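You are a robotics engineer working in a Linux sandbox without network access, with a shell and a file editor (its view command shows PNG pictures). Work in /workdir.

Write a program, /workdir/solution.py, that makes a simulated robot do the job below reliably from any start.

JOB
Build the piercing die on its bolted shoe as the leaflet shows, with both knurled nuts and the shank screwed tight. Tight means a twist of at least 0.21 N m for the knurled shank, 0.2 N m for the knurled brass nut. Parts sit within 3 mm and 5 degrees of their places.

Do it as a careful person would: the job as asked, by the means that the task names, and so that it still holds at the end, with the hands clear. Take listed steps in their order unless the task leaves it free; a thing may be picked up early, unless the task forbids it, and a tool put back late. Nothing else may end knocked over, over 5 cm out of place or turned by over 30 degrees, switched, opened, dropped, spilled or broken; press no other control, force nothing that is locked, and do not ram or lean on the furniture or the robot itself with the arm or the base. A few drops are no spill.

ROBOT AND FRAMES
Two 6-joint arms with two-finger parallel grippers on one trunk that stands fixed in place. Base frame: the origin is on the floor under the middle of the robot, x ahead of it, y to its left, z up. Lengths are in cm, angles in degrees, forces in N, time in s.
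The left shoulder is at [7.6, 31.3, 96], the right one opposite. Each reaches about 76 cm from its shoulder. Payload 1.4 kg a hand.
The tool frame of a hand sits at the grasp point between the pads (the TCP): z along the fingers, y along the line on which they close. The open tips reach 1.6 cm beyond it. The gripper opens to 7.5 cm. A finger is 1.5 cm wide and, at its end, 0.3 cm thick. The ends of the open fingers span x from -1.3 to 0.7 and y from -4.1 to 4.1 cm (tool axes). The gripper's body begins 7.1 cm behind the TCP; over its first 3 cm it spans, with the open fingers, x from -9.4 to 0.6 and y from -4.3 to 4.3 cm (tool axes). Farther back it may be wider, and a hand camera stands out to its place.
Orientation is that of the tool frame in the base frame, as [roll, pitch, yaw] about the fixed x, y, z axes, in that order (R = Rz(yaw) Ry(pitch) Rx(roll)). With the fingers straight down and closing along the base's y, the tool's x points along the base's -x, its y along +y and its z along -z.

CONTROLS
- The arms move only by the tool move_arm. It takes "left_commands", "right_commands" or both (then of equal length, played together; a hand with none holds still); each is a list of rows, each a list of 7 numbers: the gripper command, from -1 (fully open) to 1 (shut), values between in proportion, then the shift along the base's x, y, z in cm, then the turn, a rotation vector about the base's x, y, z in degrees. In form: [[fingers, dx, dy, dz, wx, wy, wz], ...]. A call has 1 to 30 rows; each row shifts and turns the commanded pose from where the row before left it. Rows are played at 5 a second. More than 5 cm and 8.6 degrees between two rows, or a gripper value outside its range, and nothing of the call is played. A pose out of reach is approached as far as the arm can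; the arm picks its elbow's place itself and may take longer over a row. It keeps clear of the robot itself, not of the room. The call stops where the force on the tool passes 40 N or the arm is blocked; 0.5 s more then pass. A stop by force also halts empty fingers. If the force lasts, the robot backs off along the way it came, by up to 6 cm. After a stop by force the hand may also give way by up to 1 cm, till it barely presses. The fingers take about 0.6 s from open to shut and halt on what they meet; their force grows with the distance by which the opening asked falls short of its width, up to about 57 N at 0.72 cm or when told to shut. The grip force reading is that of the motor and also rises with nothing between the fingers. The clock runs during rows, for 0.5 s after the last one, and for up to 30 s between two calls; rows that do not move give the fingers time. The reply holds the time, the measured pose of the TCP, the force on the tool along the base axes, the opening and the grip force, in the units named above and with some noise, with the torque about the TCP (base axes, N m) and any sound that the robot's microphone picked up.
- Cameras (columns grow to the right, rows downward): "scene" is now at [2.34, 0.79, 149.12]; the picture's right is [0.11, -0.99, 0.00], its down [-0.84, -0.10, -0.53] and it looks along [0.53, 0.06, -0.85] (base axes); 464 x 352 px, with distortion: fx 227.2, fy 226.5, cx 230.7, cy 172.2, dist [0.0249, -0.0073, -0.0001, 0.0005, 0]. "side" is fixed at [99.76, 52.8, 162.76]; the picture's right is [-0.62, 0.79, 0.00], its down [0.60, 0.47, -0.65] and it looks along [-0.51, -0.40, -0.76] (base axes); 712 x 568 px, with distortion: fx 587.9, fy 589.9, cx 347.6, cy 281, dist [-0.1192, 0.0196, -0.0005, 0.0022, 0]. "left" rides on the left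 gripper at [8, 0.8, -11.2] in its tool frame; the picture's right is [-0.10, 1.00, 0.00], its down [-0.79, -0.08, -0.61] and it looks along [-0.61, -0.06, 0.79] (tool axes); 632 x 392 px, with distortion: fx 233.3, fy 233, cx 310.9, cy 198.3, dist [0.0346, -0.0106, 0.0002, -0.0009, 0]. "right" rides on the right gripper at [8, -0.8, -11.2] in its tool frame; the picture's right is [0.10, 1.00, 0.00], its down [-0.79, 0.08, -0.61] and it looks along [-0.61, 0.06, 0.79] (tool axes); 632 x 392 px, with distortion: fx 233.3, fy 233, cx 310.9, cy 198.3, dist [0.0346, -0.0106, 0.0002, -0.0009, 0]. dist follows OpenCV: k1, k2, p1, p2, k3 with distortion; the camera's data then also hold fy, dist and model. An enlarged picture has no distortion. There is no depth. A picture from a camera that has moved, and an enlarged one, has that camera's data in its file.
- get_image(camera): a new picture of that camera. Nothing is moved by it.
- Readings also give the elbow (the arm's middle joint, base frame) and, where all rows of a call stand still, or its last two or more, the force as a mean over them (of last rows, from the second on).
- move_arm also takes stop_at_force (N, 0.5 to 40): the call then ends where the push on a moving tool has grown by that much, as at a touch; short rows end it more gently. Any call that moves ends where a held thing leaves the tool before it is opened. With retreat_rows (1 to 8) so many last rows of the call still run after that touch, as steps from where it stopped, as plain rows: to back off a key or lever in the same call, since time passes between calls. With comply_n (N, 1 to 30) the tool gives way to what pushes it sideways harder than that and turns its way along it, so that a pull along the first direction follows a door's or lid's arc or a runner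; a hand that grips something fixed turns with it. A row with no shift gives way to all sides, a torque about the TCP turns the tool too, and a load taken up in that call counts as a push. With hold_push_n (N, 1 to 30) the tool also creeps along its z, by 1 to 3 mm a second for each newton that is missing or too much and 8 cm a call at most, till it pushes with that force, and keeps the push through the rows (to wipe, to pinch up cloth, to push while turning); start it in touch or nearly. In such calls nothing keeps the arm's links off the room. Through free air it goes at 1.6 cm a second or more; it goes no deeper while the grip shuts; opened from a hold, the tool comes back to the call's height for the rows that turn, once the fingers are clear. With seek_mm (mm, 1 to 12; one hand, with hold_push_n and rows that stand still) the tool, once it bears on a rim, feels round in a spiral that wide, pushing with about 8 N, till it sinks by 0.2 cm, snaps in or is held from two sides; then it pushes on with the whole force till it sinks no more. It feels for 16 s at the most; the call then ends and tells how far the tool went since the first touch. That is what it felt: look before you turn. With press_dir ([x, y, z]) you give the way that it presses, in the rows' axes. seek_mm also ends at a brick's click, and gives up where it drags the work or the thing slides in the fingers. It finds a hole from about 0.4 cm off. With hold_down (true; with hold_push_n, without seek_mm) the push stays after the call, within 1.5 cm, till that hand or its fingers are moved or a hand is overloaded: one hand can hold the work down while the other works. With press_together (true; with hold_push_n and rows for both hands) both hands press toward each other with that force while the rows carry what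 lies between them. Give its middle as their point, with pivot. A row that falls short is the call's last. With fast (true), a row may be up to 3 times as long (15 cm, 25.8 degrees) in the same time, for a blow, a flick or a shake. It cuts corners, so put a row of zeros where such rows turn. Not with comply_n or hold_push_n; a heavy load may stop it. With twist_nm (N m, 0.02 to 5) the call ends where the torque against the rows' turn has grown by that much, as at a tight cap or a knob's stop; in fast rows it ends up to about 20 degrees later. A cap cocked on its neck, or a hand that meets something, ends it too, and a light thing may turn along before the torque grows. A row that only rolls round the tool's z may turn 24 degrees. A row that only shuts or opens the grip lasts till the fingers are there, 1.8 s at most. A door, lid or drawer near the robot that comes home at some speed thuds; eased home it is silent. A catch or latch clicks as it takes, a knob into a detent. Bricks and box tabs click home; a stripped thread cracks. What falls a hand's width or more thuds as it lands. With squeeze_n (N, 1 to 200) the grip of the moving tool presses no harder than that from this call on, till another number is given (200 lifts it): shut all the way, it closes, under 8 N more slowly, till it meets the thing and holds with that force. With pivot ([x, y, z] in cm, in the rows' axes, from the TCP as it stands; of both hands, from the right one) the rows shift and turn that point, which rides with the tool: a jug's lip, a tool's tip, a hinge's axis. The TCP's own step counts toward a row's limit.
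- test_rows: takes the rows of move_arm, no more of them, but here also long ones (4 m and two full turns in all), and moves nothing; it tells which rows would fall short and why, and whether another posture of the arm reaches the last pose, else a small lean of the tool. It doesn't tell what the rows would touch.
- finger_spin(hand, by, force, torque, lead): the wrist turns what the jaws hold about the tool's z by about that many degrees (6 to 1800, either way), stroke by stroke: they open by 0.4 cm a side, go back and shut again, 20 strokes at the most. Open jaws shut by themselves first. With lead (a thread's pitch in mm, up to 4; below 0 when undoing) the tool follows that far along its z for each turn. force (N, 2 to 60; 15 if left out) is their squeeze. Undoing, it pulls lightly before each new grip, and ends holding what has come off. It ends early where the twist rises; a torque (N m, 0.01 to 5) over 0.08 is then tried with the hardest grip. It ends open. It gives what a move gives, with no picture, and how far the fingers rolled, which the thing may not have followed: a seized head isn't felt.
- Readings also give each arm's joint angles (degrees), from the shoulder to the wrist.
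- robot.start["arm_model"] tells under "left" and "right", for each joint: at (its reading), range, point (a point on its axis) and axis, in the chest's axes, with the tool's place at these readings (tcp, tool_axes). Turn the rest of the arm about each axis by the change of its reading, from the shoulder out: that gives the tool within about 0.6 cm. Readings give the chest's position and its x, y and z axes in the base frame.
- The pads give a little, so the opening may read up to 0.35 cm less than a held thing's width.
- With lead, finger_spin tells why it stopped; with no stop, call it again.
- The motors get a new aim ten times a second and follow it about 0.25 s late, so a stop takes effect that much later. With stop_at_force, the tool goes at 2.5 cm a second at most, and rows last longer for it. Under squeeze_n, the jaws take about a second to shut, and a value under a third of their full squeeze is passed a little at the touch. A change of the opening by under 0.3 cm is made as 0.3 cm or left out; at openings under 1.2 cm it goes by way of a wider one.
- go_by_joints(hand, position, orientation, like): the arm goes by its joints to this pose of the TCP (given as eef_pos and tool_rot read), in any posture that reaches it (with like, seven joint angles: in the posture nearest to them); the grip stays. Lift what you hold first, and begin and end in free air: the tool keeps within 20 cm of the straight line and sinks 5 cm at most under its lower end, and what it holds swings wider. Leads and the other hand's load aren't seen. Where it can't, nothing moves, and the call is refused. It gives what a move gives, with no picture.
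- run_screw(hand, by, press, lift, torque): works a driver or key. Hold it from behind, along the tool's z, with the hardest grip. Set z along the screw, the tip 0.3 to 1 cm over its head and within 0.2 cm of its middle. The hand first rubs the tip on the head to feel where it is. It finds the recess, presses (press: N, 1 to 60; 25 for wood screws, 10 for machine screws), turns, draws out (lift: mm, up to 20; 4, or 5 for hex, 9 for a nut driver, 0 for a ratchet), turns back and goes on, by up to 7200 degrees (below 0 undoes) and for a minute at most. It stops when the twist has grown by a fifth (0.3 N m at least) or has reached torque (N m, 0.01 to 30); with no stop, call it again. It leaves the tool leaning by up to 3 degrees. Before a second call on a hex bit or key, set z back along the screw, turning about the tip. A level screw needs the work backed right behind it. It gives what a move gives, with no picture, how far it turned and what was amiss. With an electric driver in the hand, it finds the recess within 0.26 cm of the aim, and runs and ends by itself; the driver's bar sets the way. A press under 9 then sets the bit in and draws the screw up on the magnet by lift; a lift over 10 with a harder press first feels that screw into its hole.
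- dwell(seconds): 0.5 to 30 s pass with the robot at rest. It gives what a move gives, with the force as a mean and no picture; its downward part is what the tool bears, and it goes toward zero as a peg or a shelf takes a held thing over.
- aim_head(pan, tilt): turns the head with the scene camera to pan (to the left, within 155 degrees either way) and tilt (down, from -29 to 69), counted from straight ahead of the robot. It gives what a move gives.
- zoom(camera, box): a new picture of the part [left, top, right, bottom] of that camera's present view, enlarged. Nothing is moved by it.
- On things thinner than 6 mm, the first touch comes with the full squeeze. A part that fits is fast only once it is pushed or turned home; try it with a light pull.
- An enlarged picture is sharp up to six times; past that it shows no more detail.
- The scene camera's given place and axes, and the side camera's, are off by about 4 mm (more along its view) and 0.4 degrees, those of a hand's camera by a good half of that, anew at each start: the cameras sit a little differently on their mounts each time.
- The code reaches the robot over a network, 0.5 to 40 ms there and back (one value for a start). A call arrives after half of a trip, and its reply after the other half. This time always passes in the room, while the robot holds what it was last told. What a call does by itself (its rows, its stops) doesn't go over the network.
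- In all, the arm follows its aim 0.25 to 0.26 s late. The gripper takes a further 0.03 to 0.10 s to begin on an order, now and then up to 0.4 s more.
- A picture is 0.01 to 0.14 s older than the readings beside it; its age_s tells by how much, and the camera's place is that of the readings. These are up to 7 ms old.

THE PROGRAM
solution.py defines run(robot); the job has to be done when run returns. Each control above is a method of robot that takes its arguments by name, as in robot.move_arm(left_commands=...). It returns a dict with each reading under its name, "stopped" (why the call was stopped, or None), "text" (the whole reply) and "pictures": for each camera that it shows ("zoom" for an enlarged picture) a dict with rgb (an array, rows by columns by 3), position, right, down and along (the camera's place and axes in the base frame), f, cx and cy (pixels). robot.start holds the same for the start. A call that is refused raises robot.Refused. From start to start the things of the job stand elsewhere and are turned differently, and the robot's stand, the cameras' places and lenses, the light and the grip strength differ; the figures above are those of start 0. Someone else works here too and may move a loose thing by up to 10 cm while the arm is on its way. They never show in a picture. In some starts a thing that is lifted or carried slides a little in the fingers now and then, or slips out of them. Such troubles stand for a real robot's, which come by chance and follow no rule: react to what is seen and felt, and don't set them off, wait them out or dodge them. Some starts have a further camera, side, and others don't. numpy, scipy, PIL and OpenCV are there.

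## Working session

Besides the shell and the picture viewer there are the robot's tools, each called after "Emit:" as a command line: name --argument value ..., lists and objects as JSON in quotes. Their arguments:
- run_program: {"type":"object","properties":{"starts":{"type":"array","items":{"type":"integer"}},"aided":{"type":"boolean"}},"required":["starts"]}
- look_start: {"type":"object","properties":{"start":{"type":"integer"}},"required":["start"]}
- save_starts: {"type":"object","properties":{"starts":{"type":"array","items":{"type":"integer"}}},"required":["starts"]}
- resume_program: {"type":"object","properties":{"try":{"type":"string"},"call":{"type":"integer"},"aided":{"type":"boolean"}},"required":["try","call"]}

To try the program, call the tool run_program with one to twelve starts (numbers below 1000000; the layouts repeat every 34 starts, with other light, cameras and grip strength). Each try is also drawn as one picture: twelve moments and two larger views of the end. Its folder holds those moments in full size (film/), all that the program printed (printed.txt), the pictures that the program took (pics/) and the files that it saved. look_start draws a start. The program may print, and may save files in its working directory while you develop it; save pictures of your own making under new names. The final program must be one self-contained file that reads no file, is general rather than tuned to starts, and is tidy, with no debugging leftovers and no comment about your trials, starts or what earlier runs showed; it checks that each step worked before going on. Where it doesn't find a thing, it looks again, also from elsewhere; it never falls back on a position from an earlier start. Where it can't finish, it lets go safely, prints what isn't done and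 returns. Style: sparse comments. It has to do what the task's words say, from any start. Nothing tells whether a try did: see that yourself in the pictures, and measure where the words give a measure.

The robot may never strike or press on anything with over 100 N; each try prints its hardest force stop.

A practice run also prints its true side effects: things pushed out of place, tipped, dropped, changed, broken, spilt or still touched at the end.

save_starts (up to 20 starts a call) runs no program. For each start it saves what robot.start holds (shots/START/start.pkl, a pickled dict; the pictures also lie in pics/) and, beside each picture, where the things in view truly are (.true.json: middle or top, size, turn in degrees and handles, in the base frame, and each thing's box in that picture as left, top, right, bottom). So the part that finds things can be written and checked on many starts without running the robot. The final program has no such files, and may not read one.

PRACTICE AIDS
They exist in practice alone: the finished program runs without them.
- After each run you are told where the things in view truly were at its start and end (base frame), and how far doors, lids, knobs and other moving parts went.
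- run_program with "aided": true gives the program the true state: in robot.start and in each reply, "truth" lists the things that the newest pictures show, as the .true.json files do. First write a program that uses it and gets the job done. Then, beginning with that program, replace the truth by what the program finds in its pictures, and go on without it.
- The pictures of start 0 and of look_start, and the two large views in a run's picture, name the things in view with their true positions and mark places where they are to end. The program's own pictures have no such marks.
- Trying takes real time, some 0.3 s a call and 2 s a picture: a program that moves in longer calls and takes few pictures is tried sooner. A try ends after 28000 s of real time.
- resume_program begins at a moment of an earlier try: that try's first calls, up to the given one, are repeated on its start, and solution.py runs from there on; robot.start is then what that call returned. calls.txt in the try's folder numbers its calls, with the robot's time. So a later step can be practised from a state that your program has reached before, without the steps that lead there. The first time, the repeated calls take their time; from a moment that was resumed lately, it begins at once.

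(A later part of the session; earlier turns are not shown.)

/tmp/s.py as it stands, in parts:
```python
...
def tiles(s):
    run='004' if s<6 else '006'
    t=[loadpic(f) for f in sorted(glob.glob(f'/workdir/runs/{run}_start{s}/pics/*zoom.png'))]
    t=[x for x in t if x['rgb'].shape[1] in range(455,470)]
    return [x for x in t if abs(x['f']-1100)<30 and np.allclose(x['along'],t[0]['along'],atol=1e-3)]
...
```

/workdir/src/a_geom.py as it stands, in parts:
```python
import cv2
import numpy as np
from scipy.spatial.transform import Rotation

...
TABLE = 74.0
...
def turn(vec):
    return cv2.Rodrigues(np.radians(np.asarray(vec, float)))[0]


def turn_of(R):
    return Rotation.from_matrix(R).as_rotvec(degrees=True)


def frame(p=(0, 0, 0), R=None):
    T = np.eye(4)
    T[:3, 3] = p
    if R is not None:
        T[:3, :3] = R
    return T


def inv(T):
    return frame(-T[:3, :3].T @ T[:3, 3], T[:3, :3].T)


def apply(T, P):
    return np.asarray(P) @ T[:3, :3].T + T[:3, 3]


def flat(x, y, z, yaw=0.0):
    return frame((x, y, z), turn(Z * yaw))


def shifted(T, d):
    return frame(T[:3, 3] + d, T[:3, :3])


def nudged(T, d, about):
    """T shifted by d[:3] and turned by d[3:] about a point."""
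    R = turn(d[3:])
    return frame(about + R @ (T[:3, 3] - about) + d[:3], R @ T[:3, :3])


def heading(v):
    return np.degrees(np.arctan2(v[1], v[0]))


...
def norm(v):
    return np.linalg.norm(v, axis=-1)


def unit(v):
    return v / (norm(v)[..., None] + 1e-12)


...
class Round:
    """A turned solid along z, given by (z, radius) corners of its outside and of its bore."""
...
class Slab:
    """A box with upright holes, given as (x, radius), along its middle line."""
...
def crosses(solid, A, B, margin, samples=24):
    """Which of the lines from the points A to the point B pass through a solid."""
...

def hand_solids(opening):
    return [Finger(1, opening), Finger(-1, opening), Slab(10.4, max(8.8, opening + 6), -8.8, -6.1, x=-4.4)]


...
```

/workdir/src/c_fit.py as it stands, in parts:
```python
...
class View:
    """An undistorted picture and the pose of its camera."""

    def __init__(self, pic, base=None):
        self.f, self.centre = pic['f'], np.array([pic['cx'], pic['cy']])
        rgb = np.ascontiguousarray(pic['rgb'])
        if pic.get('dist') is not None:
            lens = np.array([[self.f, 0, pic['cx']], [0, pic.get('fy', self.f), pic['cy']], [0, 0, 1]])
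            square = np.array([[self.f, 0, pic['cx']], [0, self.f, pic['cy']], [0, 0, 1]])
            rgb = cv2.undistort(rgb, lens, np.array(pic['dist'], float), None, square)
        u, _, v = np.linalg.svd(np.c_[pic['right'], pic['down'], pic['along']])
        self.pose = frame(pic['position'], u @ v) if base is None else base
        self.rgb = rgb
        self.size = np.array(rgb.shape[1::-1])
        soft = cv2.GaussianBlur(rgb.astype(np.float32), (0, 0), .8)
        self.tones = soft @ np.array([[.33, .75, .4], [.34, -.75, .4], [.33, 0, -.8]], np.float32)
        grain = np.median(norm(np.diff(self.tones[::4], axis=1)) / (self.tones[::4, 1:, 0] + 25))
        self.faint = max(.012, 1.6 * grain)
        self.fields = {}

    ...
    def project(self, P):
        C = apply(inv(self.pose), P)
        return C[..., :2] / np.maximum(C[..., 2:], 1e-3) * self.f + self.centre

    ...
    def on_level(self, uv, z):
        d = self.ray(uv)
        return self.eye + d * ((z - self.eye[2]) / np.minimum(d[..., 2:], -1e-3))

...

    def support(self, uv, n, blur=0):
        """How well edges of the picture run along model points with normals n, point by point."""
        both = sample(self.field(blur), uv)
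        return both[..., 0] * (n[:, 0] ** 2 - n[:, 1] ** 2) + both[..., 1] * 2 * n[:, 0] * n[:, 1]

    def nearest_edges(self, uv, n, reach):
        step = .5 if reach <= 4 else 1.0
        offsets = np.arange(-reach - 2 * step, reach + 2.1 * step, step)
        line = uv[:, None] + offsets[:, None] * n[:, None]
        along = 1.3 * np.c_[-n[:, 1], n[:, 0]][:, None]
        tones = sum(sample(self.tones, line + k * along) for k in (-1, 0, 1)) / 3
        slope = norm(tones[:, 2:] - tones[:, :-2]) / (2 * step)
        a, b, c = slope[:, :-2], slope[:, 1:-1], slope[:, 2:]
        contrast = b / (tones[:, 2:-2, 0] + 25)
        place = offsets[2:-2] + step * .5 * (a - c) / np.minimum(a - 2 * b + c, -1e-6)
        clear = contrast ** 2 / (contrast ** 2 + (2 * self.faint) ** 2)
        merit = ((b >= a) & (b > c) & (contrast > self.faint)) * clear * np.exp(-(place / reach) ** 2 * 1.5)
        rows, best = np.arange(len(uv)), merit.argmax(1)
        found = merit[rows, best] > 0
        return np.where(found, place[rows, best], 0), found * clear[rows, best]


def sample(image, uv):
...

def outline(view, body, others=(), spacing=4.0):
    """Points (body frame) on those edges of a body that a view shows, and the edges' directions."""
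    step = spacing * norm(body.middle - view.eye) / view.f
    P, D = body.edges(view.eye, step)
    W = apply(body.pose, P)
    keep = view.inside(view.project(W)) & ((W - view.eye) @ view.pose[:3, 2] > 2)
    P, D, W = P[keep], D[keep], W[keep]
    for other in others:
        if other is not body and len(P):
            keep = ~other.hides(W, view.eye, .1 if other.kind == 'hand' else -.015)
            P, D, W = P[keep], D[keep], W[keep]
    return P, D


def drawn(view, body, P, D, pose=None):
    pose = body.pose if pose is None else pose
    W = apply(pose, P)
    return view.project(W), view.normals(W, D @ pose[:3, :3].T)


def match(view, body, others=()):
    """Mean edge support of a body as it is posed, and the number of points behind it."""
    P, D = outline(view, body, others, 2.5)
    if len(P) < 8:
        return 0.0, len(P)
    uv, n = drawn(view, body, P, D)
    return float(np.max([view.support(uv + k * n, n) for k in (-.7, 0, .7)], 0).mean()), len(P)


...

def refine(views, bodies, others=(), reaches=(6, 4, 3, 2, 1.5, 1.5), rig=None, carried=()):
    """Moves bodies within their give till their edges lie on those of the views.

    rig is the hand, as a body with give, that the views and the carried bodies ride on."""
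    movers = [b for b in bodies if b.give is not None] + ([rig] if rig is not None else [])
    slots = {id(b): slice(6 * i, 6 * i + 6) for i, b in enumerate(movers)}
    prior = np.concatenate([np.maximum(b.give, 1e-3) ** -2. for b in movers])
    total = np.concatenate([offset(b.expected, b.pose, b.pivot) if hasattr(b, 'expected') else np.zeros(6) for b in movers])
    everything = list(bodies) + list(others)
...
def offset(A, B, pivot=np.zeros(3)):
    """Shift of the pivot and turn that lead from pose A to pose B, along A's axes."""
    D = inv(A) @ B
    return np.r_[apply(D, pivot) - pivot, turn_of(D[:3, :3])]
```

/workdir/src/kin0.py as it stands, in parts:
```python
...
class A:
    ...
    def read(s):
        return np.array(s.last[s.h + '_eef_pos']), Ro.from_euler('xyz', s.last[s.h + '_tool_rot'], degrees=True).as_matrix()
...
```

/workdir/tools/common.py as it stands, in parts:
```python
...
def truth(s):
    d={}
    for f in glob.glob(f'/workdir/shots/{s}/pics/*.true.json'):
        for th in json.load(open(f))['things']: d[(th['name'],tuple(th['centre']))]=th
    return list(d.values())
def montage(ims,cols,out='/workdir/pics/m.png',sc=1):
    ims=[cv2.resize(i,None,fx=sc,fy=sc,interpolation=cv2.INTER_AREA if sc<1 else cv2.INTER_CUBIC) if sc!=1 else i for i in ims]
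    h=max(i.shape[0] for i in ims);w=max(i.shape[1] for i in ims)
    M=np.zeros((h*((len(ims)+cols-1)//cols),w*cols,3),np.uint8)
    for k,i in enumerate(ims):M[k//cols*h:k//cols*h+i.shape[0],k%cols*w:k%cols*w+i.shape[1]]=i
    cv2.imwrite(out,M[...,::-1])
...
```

```bash
cd /workdir && python - <<'E'
s=open('src/a_geom.py').read()
i=s.index('def hand_solids(opening):')
s=s[:i]+'''class Shape:
    def __init__(self, name, solids, tint=None, grip=None):
        self.name, self.solids, self.tint, self.grip = name, solids, tint, grip
        self.low = np.min([s.low for s in solids], 0)
        self.high = np.max([s.high for s in solids], 0)
        self.middle, self.radius = (self.low + self.high) / 2, norm(self.high - self.low) / 2
        self.round = len(solids) == 1 and isinstance(solids[0], Round)

    def distance(self, P):
        return np.min([s.distance(P) for s in self.solids], 0)

    @cached_property
    def filling(self):
        axes = (np.linspace(a, b, int((b - a) / .15) + 2) for a, b in zip(self.low, self.high))
        P = np.stack(np.meshgrid(*axes), -1).reshape(-1, 3)
        return P[self.distance(P) < .03]

    @cached_property
    def skin(self):
        return np.random.default_rng(0).permutation(self.filling[self.distance(self.filling) > -.12])

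    @cached_property
    def lying(self):
        """The pose in which a turned part rests on its side, top end toward x."""
        corners = self.solids[0].outside - (self.filling[:, 2].mean(), 0)
        leans = np.radians(np.arange(-25, 25.1, .5))
        heights = (np.outer(np.cos(leans), corners[:, 1]) + np.outer(np.sin(leans), corners[:, 0])).max(1)
        R = turn(Y * (90 + np.degrees(leans[heights.argmin()])))
        return frame(Z * heights.min() - R @ Z * self.filling[:, 2].mean(), R)


def leeway(shift, turns, R=np.eye(3)):
    """Covariance of a pose from its spreads along (cm) and about (degrees) the axes R."""
    A = np.kron(np.eye(2), R) * np.maximum(np.r_[shift * np.ones(3), turns * np.ones(3)], 1e-3)
    return A @ A.T


class Body:
    """A shape at a pose. Once loosened, a fit may move it about its pivot."""

    def __init__(self, shape, pose):
        self.shape, self.pose = shape, pose
        self.give = self.expected = self.pivot = self.spread = None

    def loosen(self, give, pivot=None):
        self.give, self.expected = give, self.pose
        self.pivot = self.shape.middle if pivot is None else pivot
        return self

    @property
    def name(self):
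        return self.shape.name

    @property
    def position(self):
        return self.pose[:3, 3]

    @property
    def axis(self):
        return self.pose[:3, 2]

    @property
    def middle(self):
        return apply(self.pose, self.shape.middle)

    def points(self, count=None):
        return apply(self.pose, self.shape.skin[:count])

    def distance(self, P):
        return self.shape.distance(apply(inv(self.pose), P))

    def edges(self, eye, step):
        eye = apply(inv(self.pose), eye)
        P, D = (np.vstack(v) for v in zip(*(e for s in self.shape.solids for e in s.edges(eye, step))))
        seen = ~np.any([crosses(s, P, eye, -.015) for s in self.shape.solids], 0)
        return P[seen], D[seen]

    def hides(self, P, eye, margin):
        way = unit(P - eye)
        near = norm(np.cross(self.middle - eye, way)) < self.shape.radius + .2
        if near.any():
            back = inv(self.pose)
            P, eye = apply(back, P[near]), apply(back, eye)
            near[near] = np.any([crosses(s, P, eye, margin) for s in self.shape.solids], 0)
        return near
'''
s=s.replace("import cv2\n","from collections import namedtuple\nfrom functools import cached_property, lru_cache\n\nimport cv2\n",1)
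open('src/a_geom.py','w').write(s)

s=open('src/c_fit.py').read()
i=s.index('def refine(')
s=s[:i]+'''def offset(body):
    """Shift of the pivot and turn that have led a loosened body away from where it was expected."""
    return np.r_[apply(body.pose, body.pivot) - apply(body.expected, body.pivot),
                 turn_of(body.pose[:3, :3] @ body.expected[:3, :3].T)]


def carry(hand, pose, riders):
    move = pose @ inv(hand.pose)
    for rider in [hand, *riders]:
        rider.pose = move @ rider.pose
        if rider is not hand and getattr(rider, 'expected', None) is not None:
            rider.expected = move @ rider.expected


def refine(views, bodies, others=(), reaches=(6, 4, 3, 2, 1.5, 1.5), hand=None, held=None):
    """Moves the loosened bodies till their edges lie on those of the views, which ride on the hand if one is given."""
    movers = [b for b in [*bodies, hand] if b is not None and b.give is not None]
    slots = {b: slice(6 * i, 6 * i + 6) for i, b in enumerate(movers)}
    prior = block_diag(*(np.linalg.inv(b.give) for b in movers))
    everything = [*bodies, *others]
    for k, reach in enumerate(reaches):
        if k % 3 == 0:
            lines = [(v, b, *outline(v, b, everything)) for v in views for b in bodies]
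        rows = [(np.zeros((1, len(prior))), [0.], [0.])]
        for view, body, P, D in lines:
            if len(P) < 4:
                continue
            W = apply(body.pose, P)
            uv, n = drawn(view, body, P, D)
            C = apply(inv(view.pose), W)
            pull = np.c_[n, -(n * C[:, :2]).sum(1) / C[:, 2]] * (view.f / C[:, 2:]) @ view.pose[:3, :3].T
            J = np.zeros((len(P), len(prior)))
            for mover, sign in ((body, 1), (None if body is held else hand, -1)):
                if mover in slots:
                    J[:, slots[mover]] = sign * np.c_[pull, np.radians(np.cross(W - apply(mover.pose, mover.pivot), pull))]
            rows.append((J, *view.nearest_edges(uv, n, reach)))
        J, miss, weight = (np.concatenate(v) for v in zip(*rows))
        back = -prior @ np.concatenate([offset(b) for b in movers])
        step, noise = np.zeros(len(prior)), max(.5, reach / 3)
        for _ in range(4):
            w = weight / (1 + ((miss - J @ step) / noise) ** 2) / (3 * noise) ** 2
            info = prior + J.T @ (J * w[:, None])
            step = np.linalg.solve(info, back + J.T @ (w * miss))
        for mover in movers:
            pose = nudged(mover.pose, step[slots[mover]], apply(mover.pose, mover.pivot))
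            carry(mover, pose, [*views, *filter(None, [held])] if mover is hand else [])
    spread = np.linalg.inv(info)
    for mover in movers:
        mover.spread = spread[slots[mover], slots[mover]]
'''
s=s.replace("other.kind == 'hand'","other.name == 'hand'")
s=s.replace("def __init__(self, pic, base=None):","def __init__(self, pic):").replace(" if base is None else base","")
s=s.replace('''        soft = cv2.GaussianBlur(rgb.astype(np.float32), (0, 0), .8)
        self.tones = soft @ np.array([[.33, .75, .4], [.34, -.75, .4], [.33, 0, -.8]], np.float32)
        grain = np.median(norm(np.diff(self.tones[::4], axis=1)) / (self.tones[::4, 1:, 0] + 25))
''','''        soft = cv2.GaussianBlur(rgb.astype(np.float32), (0, 0), .8)
        self.tones = cv2.transform(soft, np.array([[.33, .34, .33], [.75, -.75, 0], [.4, .4, -.8]]))
        rows = self.tones[::4]
        grain = np.median((norm(np.diff(rows, axis=1)) / (rows[:, 1:, 0] + 25))[rows[:, 1:, 0] > 0])
''')
open('src/c_fit.py','w').write(s)
s=open('src/a_geom.py').read()
s=s.replace("from scipy.spatial","from scipy.linalg import block_diag\nfrom scipy.spatial")
open('src/a_geom.py','w').write(s)
E
cat > src/b_parts.py <<'E'


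# ---------------------------------------------------------------- the kit

def tube(radius, height, bore):
    return Round([(0, radius), (height, radius)], [(0, bore), (height, bore)])


def pairs(*holes):
    return [(side * x, r) for x, r in holes for side in (1, -1)]


def stud(x, radius, z0, z1):
    top = [(z1 - .11, radius), (z1, radius - .11)]
    return Round([(z0, radius)] + top, x=x, rims=top)


# Where a part is held: its width there, the stretch of its axis with that width, and the height of the finger tips.
Grip = namedtuple('Grip', 'width low high tip')

SHOE = Shape('shoe', [Slab(22, 8.38, 0, 2.39, pairs((8.5, .815)))]
             + [Slab(2.6, 5.95, 0, .85, x=x) for x in (12.3, -12.3)]
             + [stud(x, .39, 2.39, 7.39) for x in (4, -4)]
             + [Round([(.85, .72), (1.4, .72)], x=x, y=y, rims=[(1.4, .62)]) for x in (12.35, -12.35) for y in (1.6, -1.6)], 'grey')
RACK_HOLES = [(-9, .9), (-4, .9), (.5, .48), (4.5, .48), (8.5, .35)]
RACK = Shape('rack', [Slab(22, 4.4, 0, 2.6, RACK_HOLES)], 'beech')
LEAFLET = Shape('leaflet', [Slab(42, .5, 0, 31)], 'grey')

BLOCK = Shape('block', [Slab(10.4, 4.6, 0, 1.6, pairs((4, .435), (1.6, .822)) + [(0, .325)])], 'grey', Grip(4.6, 0, 1.6, .3))
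STRIPPER = Shape('stripper', [Slab(10.4, 4.6, 0, .8, pairs((4, .44), (1.6, .48)))], 'gold', Grip(4.6, 0, .8, .15))
HOLDER = Shape('holder', [Slab(21.6, 4.6, 0, 1.4, pairs((8.5, 1.245), (1.6, .425))), stud(0, .5, 1.4, 4.4)],
               'red', Grip(4.6, 0, 1.4, .25))
BUTTON = Shape('button', [Round([(0, .695), (.105, .8), (1.495, .8), (1.6, .695)], [(0, .436), (1.6, .436)])],
               'grey', Grip(1.6, .1, 1.5, .85))
PIN = Shape('pin', [Round([(0, .3), (1.19, .3), (1.2, .6), (1.95, .6), (2.1, .45)])], 'grey', Grip(1.2, 1.2, 1.95, 1.2))
SPACER = Shape('spacer', [tube(1.1, 1, .447)], 'green', Grip(2.2, 0, 1, .2))
NUT = Shape('nut', [Round([(0, 1.2), (1.2, 1.2)], [(0, .43), (1.12, .43), (1.2, .51)])], 'gold', Grip(2.4, 0, 1.2, .3))
PILLAR = Shape('pillar', [Round([(0, .65), (.15, .8), (10.65, .8), (10.8, .65)])], 'grey', Grip(1.6, .15, 10.65, 8.2))
SPRING = Shape('spring', [tube(1.6, 5.2, .913)], 'blue', Grip(3.2, 0, 5.2, 3))
BUSH = Shape('bush', [Round([(0, 1.7), (.7, 1.7), (.71, 1.218), (2.25, 1.218), (2.4, 1.07)], [(0, .828), (2.4, .828)])],
             'gold', Grip(2.44, .7, 2.25, .9))
PUNCH = Shape('punch', [Round([(0, .4), (4.49, .4), (4.5, .65), (5.24, .65), (5.3, .59)])], 'grey', Grip(1.3, 4.5, 5.25, 4.45))
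DISC = Shape('disc', [tube(2.6, .8, .528)], 'grey', Grip(5.2, 0, .8, .15))
SHANK = Shape('shank', [Round([(0, 1.6), (1.2, 1.6), (1.21, 1.25), (4.25, 1.25), (4.4, 1.1)])], 'grey', Grip(2.5, 1.2, 4.25, 1.8))

# Colours as (log red/green, log green/blue) against the table's wood, and how far they may stray.
TINTS = dict(red=(.9, -.13, .45), gold=(.15, .85, .55), green=(-.75, .13, .4), blue=(-.5, -.8, .3),
             grey=(-.2, -.36, .26), beech=(.11, .05, .07), wood=(0, 0, .1))
E
cat > src/d_find.py <<'E'


# ---------------------------------------------------------------- finding things

CELL, CORNER, CELLS = .2, np.array([-10., -100.]), (550, 1000)


def cells(P):
    at = ((P[..., :2] - CORNER) / CELL).astype(int)
    return np.clip(at[..., 0], 0, CELLS[0] - 1), np.clip(at[..., 1], 0, CELLS[1] - 1)


def relief(bodies):
    """The height of the table and all that is on it, cell by cell."""
    heights = np.full(CELLS, TABLE, np.float32)
    for body in bodies:
        P = body.points()
        np.maximum.at(heights, cells(P), P[:, 2].astype(np.float32))
    return heights


def disc(radius):
    return cv2.getStructuringElement(cv2.MORPH_ELLIPSE, (2 * round(radius) + 1,) * 2)


class Overview(View):
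    """Pictures from one place, joined into one that looks straight down, with maps of its colours."""

    SCALE = 12.0

    def __init__(self, views, low, high, covers=()):
        eye = views[0].eye
        f, (cy, cx) = self.SCALE * (eye[2] - TABLE), (high - eye[:2]) * self.SCALE
        size = tuple(int(s) for s in (high - low)[::-1] * self.SCALE)
        total = np.zeros(size[::-1] + (4,), np.float32)
        for view in views:
            free = np.pad(np.ones(view.size[::-1] - 2, np.uint8), 1)
            for P in covers:
                P = P[(P - eye) @ view.pose[:3, 2] > 1]
                if len(P):
                    cv2.fillConvexPoly(free, cv2.convexHull(view.project(P).astype(np.int32)), 0)
            weight = np.minimum(cv2.distanceTransform(free, cv2.DIST_L2, 3), 10)[..., None]
            lens = np.array([[view.f, 0, view.centre[0]], [0, view.f, view.centre[1]], [0, 0, 1]])
            H = np.array([[f, 0, cx], [0, f, cy], [0, 0, 1]]) @ np.array([-Y, -X, -Z]) @ view.pose[:3, :3] @ np.linalg.inv(lens)
            total += cv2.warpPerspective(np.dstack([view.rgb * weight, weight]), H, size, flags=cv2.INTER_CUBIC)
        rgb = np.clip(total[..., :3] / np.maximum(total[..., 3:], .1), 0, 255).astype(np.uint8)
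        super().__init__(dict(rgb=rgb, f=f, cx=cx, cy=cy, position=eye, right=-Y, down=-X, along=-Z))
        self.seen = total[..., 3] > 1
        self.hues = -np.diff(np.log(cv2.GaussianBlur(rgb, (0, 0), 1) + np.float32(4)), axis=2)
        hues = self.hues[::3, ::3][self.seen[::3, ::3]]
        woody = hues[(hues[:, 1] > .1) & (hues[:, 1] < .6)]
        self.hues -= np.median(woody if len(woody) else hues, 0)
        self.tints = {name: np.clip(2.5 - 2 * np.hypot(self.hues[..., 0] - a, self.hues[..., 1] - b) / stray, 0, 1) * self.seen
                      for name, (a, b, stray) in TINTS.items()}
        self.edges = self.field(0).copy()

    def table(self):
        """Corners of the table top."""
        wood = cv2.morphologyEx((self.tints['wood'] > .5).astype(np.uint8), cv2.MORPH_OPEN, np.ones((13, 13)))
        rim = max(cv2.findContours(wood, cv2.RETR_EXTERNAL, cv2.CHAIN_APPROX_SIMPLE)[0], key=cv2.contourArea)
        return self.on_level(cv2.convexHull(rim)[:, 0], TABLE)

    def keep_to(self, corners):
        inside = np.zeros(self.seen.shape, np.uint8)
        raised = np.vstack([corners, corners + 5 * Z])
        cv2.fillConvexPoly(inside, cv2.convexHull(self.project(raised).astype(np.int32)), 1)
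        for tint in self.tints.values():
            tint *= inside

    def leaflet(self):
        """The leaflet's stand, from the lower rim of the largest pale patch at the back."""
        pale = (self.tints['grey'] > .5) & (self.tones[..., 0] > .8 * np.median(self.tones[..., 0][self.tints['wood'] > .5]))
        pale = cv2.morphologyEx(pale.astype(np.uint8), cv2.MORPH_OPEN, np.ones((3, 3)))
        _, labels, stats, _ = cv2.connectedComponentsWithStats(pale)
        back = [k for k in range(1, len(stats)) if stats[k, 2] > 25 * self.SCALE and stats[k, 1] < 5 * self.SCALE]
        if not back:
            return None
        patch = labels == max(back, key=lambda k: stats[k, 4])
        columns = np.flatnonzero(patch.any(0))
        rim = self.on_level(np.c_[columns, len(patch) - 1 - patch[::-1, columns].argmax(0)], TABLE)
        lines = [(a, unit(b - a)) for a, b in zip(rim[::5], rim[len(rim) // 3::5])]
        on_line = max((rim[norm(np.cross(rim - a, d)) < .25] for a, d in lines), key=len)
        return Body(LEAFLET, flat(*(on_line[0] + on_line[-1]) / 2, heading(on_line[0] - on_line[-1])) @ frame(R=turn(X * 22)))

    def explain(self, body, others=()):
        """Takes a found body's edges and colour out of the search for further things."""
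        mask = np.zeros(self.seen.shape, np.uint8)
        uv = np.rint(self.project(apply(body.pose, outline(self, body, others, 1)[0]))).astype(int)
        mask[uv[:, 1], uv[:, 0]] = 1
        self.edges[cv2.dilate(mask, disc(2)) > 0] = 0
        if body.shape.tint != 'grey' or body.shape.round or body.shape is LEAFLET:
            uv = self.project(body.points())
            uv = np.rint(uv[self.inside(uv)]).astype(int)
            mask[uv[:, 1], uv[:, 0]] = 1
            self.tints[body.shape.tint][cv2.dilate(mask, disc(2)) > 0] = 0

    def hints(self, shape, rests, count):
        """Likely poses of a shape, by the rims and colour of its top alone, each with its height above what it rests on."""
        coarse = shape.radius > 5
        step = 5 if coarse else 2 if len(rests) > 1 else 1
        field = cv2.GaussianBlur(self.edges, (0, 0), .6 * step + .3).reshape(-1, 2)
        tint = self.tints[shape.tint]
        near = cv2.blur(tint, (int(self.SCALE * (4 if coarse else 1.5)),) * 2)
        spots = np.argwhere(near[::step, ::step] > (.4 if coarse else .2))[:, ::-1] * step
        best, which, tops = np.zeros(len(spots)), np.zeros(len(spots), int), []
        for k, rest in enumerate(rests):
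            body = Body(shape, rest)
            P, D = body.edges(body.middle + 50 * Z, max(.15, shape.radius / 15))
            P, D = apply(rest, P), D @ rest[:3, :3].T
            tops.append(np.array([*body.middle[:2], np.median(P[:, 2])]))
            level = abs(P[:, 2] - tops[k][2]) < .4
            face = body.points(600)
            face = face[face[:, 2] > tops[k][2] - .2][:30]
            scale = -self.f / (self.eye[2] - TABLE - tops[k][2])

            def places(points, spots):
                uv = np.rint((points - tops[k])[:, 1::-1] * scale).astype(int)
                return (spots @ (1, self.size[0]))[:, None] + uv @ (1, self.size[0])

            cover = tint.ravel().take(places(face, spots), mode='clip').mean(1)
            good = np.flatnonzero(cover > (.55 if coarse else .25))
            a, b = D[level, 0], -D[level, 1]
            rims = field.take(places(P[level], spots[good]), 0, mode='clip').reshape(len(good), 2 * len(a))
            score = rims @ np.c_[a * a - b * b, 2 * a * b].ravel().astype(np.float32) / len(a) * np.minimum(cover[good], .8)
            better = score > best[good]
            best[good[better]], which[good[better]] = score[better], k
        found = []
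        while len(found) < count and len(best) and best.max() > .04:
            i = best.argmax()
            found.append((spots[i], rests[which[i]], tops[which[i]]))
            best[norm(spots - spots[i]) < self.SCALE * min(shape.radius * .6, 1.5)] = 0
        return found

    def rate(self, body, others):
        P, D = outline(self, body, others, 2)
        share = len(P) / max(len(outline(self, body, (), 2)[0]), 1)
        uv, n = drawn(self, body, P, D)
        seen = sample(self.seen.astype(np.uint8), uv) > 0
        face = body.points(150)
        face = face[~np.any([o.hides(face, self.eye, 0) for o in others] + [np.zeros(len(face))], 0)]
        if seen.sum() < 12 or len(face) < 10:
            return 0.0
        rims = np.max([support(self.edges, uv + k * n, n) for k in (-.7, 0, .7)], 0)[seen].mean()
        cover = sample(self.tints[body.shape.tint], self.project(face)).mean()
        return rims * min(1, .4 + cover * (3 if body.shape is PILLAR else 1.2)) * min(1, .5 + share * seen.mean())

    def search(self, shape, rests, known, count):
        """Fitted and rated bodies of a shape, on the table or on known things."""
        heights, found = relief(known), []
        for uv, rest, top in self.hints(shape, rests, count):
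            levels = np.arange(TABLE + 14, TABLE + .5, -.05)
            below = heights[cells(self.on_level(uv, levels[:, None] + top[2]))]
            perches = [*below[abs(below - levels) < .04][:1]] if shape.radius < 3.5 else []
            for z in [TABLE] + perches:
                body = Body(shape, shifted(rest, self.on_level(uv, z + top[2]) - top))
                near = [o for o in known if norm((o.middle - body.middle)[:2]) < o.shape.radius + shape.radius + 12]
                refine([self], [body.loosen(leeway((.5, .5, 0), (0, 0, 8)))], near, (4, 3, 2, 1.5) if len(rests) > 1 else (2, 1.5))
                if not any(clash(body, o) for o in near):
                    found.append((self.rate(body, near), body))
        return found


def clash(a, b):
    if norm(a.middle - b.middle) > a.shape.radius + b.shape.radius:
        return False
    small, large = sorted((a, b), key=lambda body: body.shape.radius)
    P = small.points(300)
    return np.mean(large.distance(P) < -.15) > .04 or (large.shape.round and np.mean(
        norm(np.cross(P - large.position, large.axis)) < large.shape.grip.width / 2) > .5 and abs(a.middle - b.middle)[2] < 1.5)


def rests_of(shape, fallen=False):
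    """The poses in which a shape may rest on a level top at the origin."""
    if not shape.round:
        return [flat(0, 0, 0, yaw) for yaw in np.arange(0, 360 if shape is RACK else 180, 40 / shape.radius)]
    if not fallen:
        return [np.eye(4)]
    span = 180 if shape in (BUTTON, SPRING, PILLAR) else 360
    return [flat(0, 0, 0, yaw) @ shape.lying for yaw in np.arange(0, span, min(20, 25 / shape.radius))]
E
python - <<'E'
s=open('/workdir/src/c_fit.py').read()
i=s.index("    def support(self");j=s.index("    def nearest_edges")
s=s[:i]+s[j:]
s=s.replace("def outline(view",'''def support(field, uv, n):
    """How well the edges of a picture run along model points with normals n, point by point."""
    both = sample(field, uv)
    return both[..., 0] * (n[:, 0] ** 2 - n[:, 1] ** 2) + both[..., 1] * 2 * n[:, 0] * n[:, 1]


def outline(view''').replace("view.support(uv + k * n, n)","support(view.field(0), uv + k * n, n)")
open('/workdir/src/c_fit.py','w').write(s)
E
cat > tools/lib.py <<'E'
import sys,time;sys.path.insert(0,'/workdir/tools')
from common import *
for _f in sorted(glob.glob('/workdir/src/[a-z]_*.py')): exec(compile(open(_f).read(),_f,'exec'))
def overlay(view,bodies,others=(),sc=1,labels=None):
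    im=cv2.resize(view.rgb,None,fx=sc,fy=sc,interpolation=cv2.INTER_CUBIC) if sc!=1 else view.rgb.copy()
    for k,b in enumerate(bodies):
        P,_=outline(view,b,list(bodies)+list(others),3)
        for u,v in (view.project(apply(b.pose,P))+.5)*sc-.5 if len(P) else []:
            im[int(round(v)),int(round(u))]=(255,0,255) if b.give is not None else (0,255,255)
        if labels: cv2.putText(im,labels[k],tuple(int(x) for x in view.project(b.middle)*sc+(12,-12)),0,.45,(255,255,255))
    return im
E
cat > /tmp/d.py <<'E'
exec(open('/workdir/tools/lib.py').read())
from collections import defaultdict
ims=[];OUT={}
for s in map(int,sys.argv[1:]):
    t0=time.time()
    ov=Overview([View(p) for p in pickle.load(open(f'/workdir/shots/{s}/tiles.pkl','rb'))],np.array([16,-78.]),np.array([78,82.]))
    tab=ov.table();ov.keep_to(tab);lf=ov.leaflet();known=[];lab=[];log=[]
    if lf: known.append(lf);ov.explain(lf);lab.append('leaflet');log.append('leaf %s %.0f'%(lf.position[:2],heading(lf.pose[:3,0])))
    t1=time.time()
    for group in ([(SHOE,1,0)],[(RACK,1,0)],[(HOLDER,1,0)],[(STRIPPER,1,0)],[(BLOCK,1,0)],[(DISC,1,0),(SPRING,2,0),(SPACER,2,0),(BUSH,2,0),(NUT,2,0),(SHANK,1,1)],[(BUTTON,2,0)],[(PIN,1,0),(PIN,1,1)]):
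        c=[];need={}
        for sh,n,f in group: c+=ov.search(sh,rests_of(sh,f),known,n+4);need[sh]=n
        rest=defaultdict(float)
        for sc,b in sorted(c,key=lambda x:-x[0]):
            if any(clash(b,o) for o in known): continue
            if need[b.shape]>0:
                need[b.shape]-=1;known.append(b);ov.explain(b,known);lab.append('%s %.2f'%(b.name,sc));log.append(lab[-1])
                if b.shape is RACK:
                    for (x,r),sh in zip(RACK_HOLES,(PILLAR,PILLAR,PUNCH,PUNCH)):
                        p=Body(sh,b.pose@frame((x,0,.6)));refine([ov],[p.loosen(leeway((.1,.1,0),(2,2,0)),Z*1.0)],known,(4,3,2,1.5));sc=ov.rate(p,known);known.append(p);ov.explain(p,known);lab.append('%.2f'%sc);log.append(lab[-1])
            else: rest[b.name]=max(rest[b.name],sc)
        log.append('('+' '.join('%s %.2f'%(k[:3],v) for k,v in rest.items())+')')
    bad=[]
    for th in truth(s):
        k={'plate':'stripper'}.get(th['name'].split()[-1],th['name'].split()[-1])
        d=min([norm(b.middle-th['centre']) for b in known if b.name==k]+[99])
        if d>1.6: bad.append('%s %.1f'%(k,d))
    print(s,'%.1f %.1f'%(t1-t0,time.time()-t1),' '.join(log),'BAD',bad)
    ims.append(overlay(ov,known,labels=lab));pickle.dump([(b.name,b.pose) for b in known],open(f'/workdir/shots/{s}/found.pkl','wb'))
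montage(ims[:2],1)
E
python /tmp/d.py 5 13
```

```text
5 0.6 2.2 leaf [ 68.25 -22.13] 87 shoe 0.91 () rack 0.33 -0.02 -0.01 0.49 0.50 () holder 1.02 () stripper 0.96 (str 0.51) block 1.07 (blo 0.41) disc 1.06 spring 1.05 spacer 1.03 nut 1.03 spring 1.01 spacer 0.96 nut 0.92 bush 0.77 bush 0.58 shank 0.45 (spr 0.39 bus 0.31 dis 0.21 sha 0.11) button 0.58 button 0.56 (but 0.46) pin 0.61 (pin 0.32) BAD ['pillar 17.7', 'pillar 12.7']
13 0.6 1.7 leaf [68.   -9.71] 94 shoe 0.87 () rack 0.42 0.68 0.71 0.53 0.54 (rac 0.21) holder 1.06 () stripper 1.00 (str 0.55) block 1.04 (blo 0.43) spring 1.07 disc 1.05 spring 1.04 spacer 0.99 nut 0.99 nut 0.96 spacer 0.94 bush 0.77 bush 0.70 shank 0.62 (bus 0.24 dis 0.23 spr 0.22 sha 0.19 spa 0.13) button 0.66 button 0.61 (but 0.31) pin 0.55 (pin 0.30) BAD []
```

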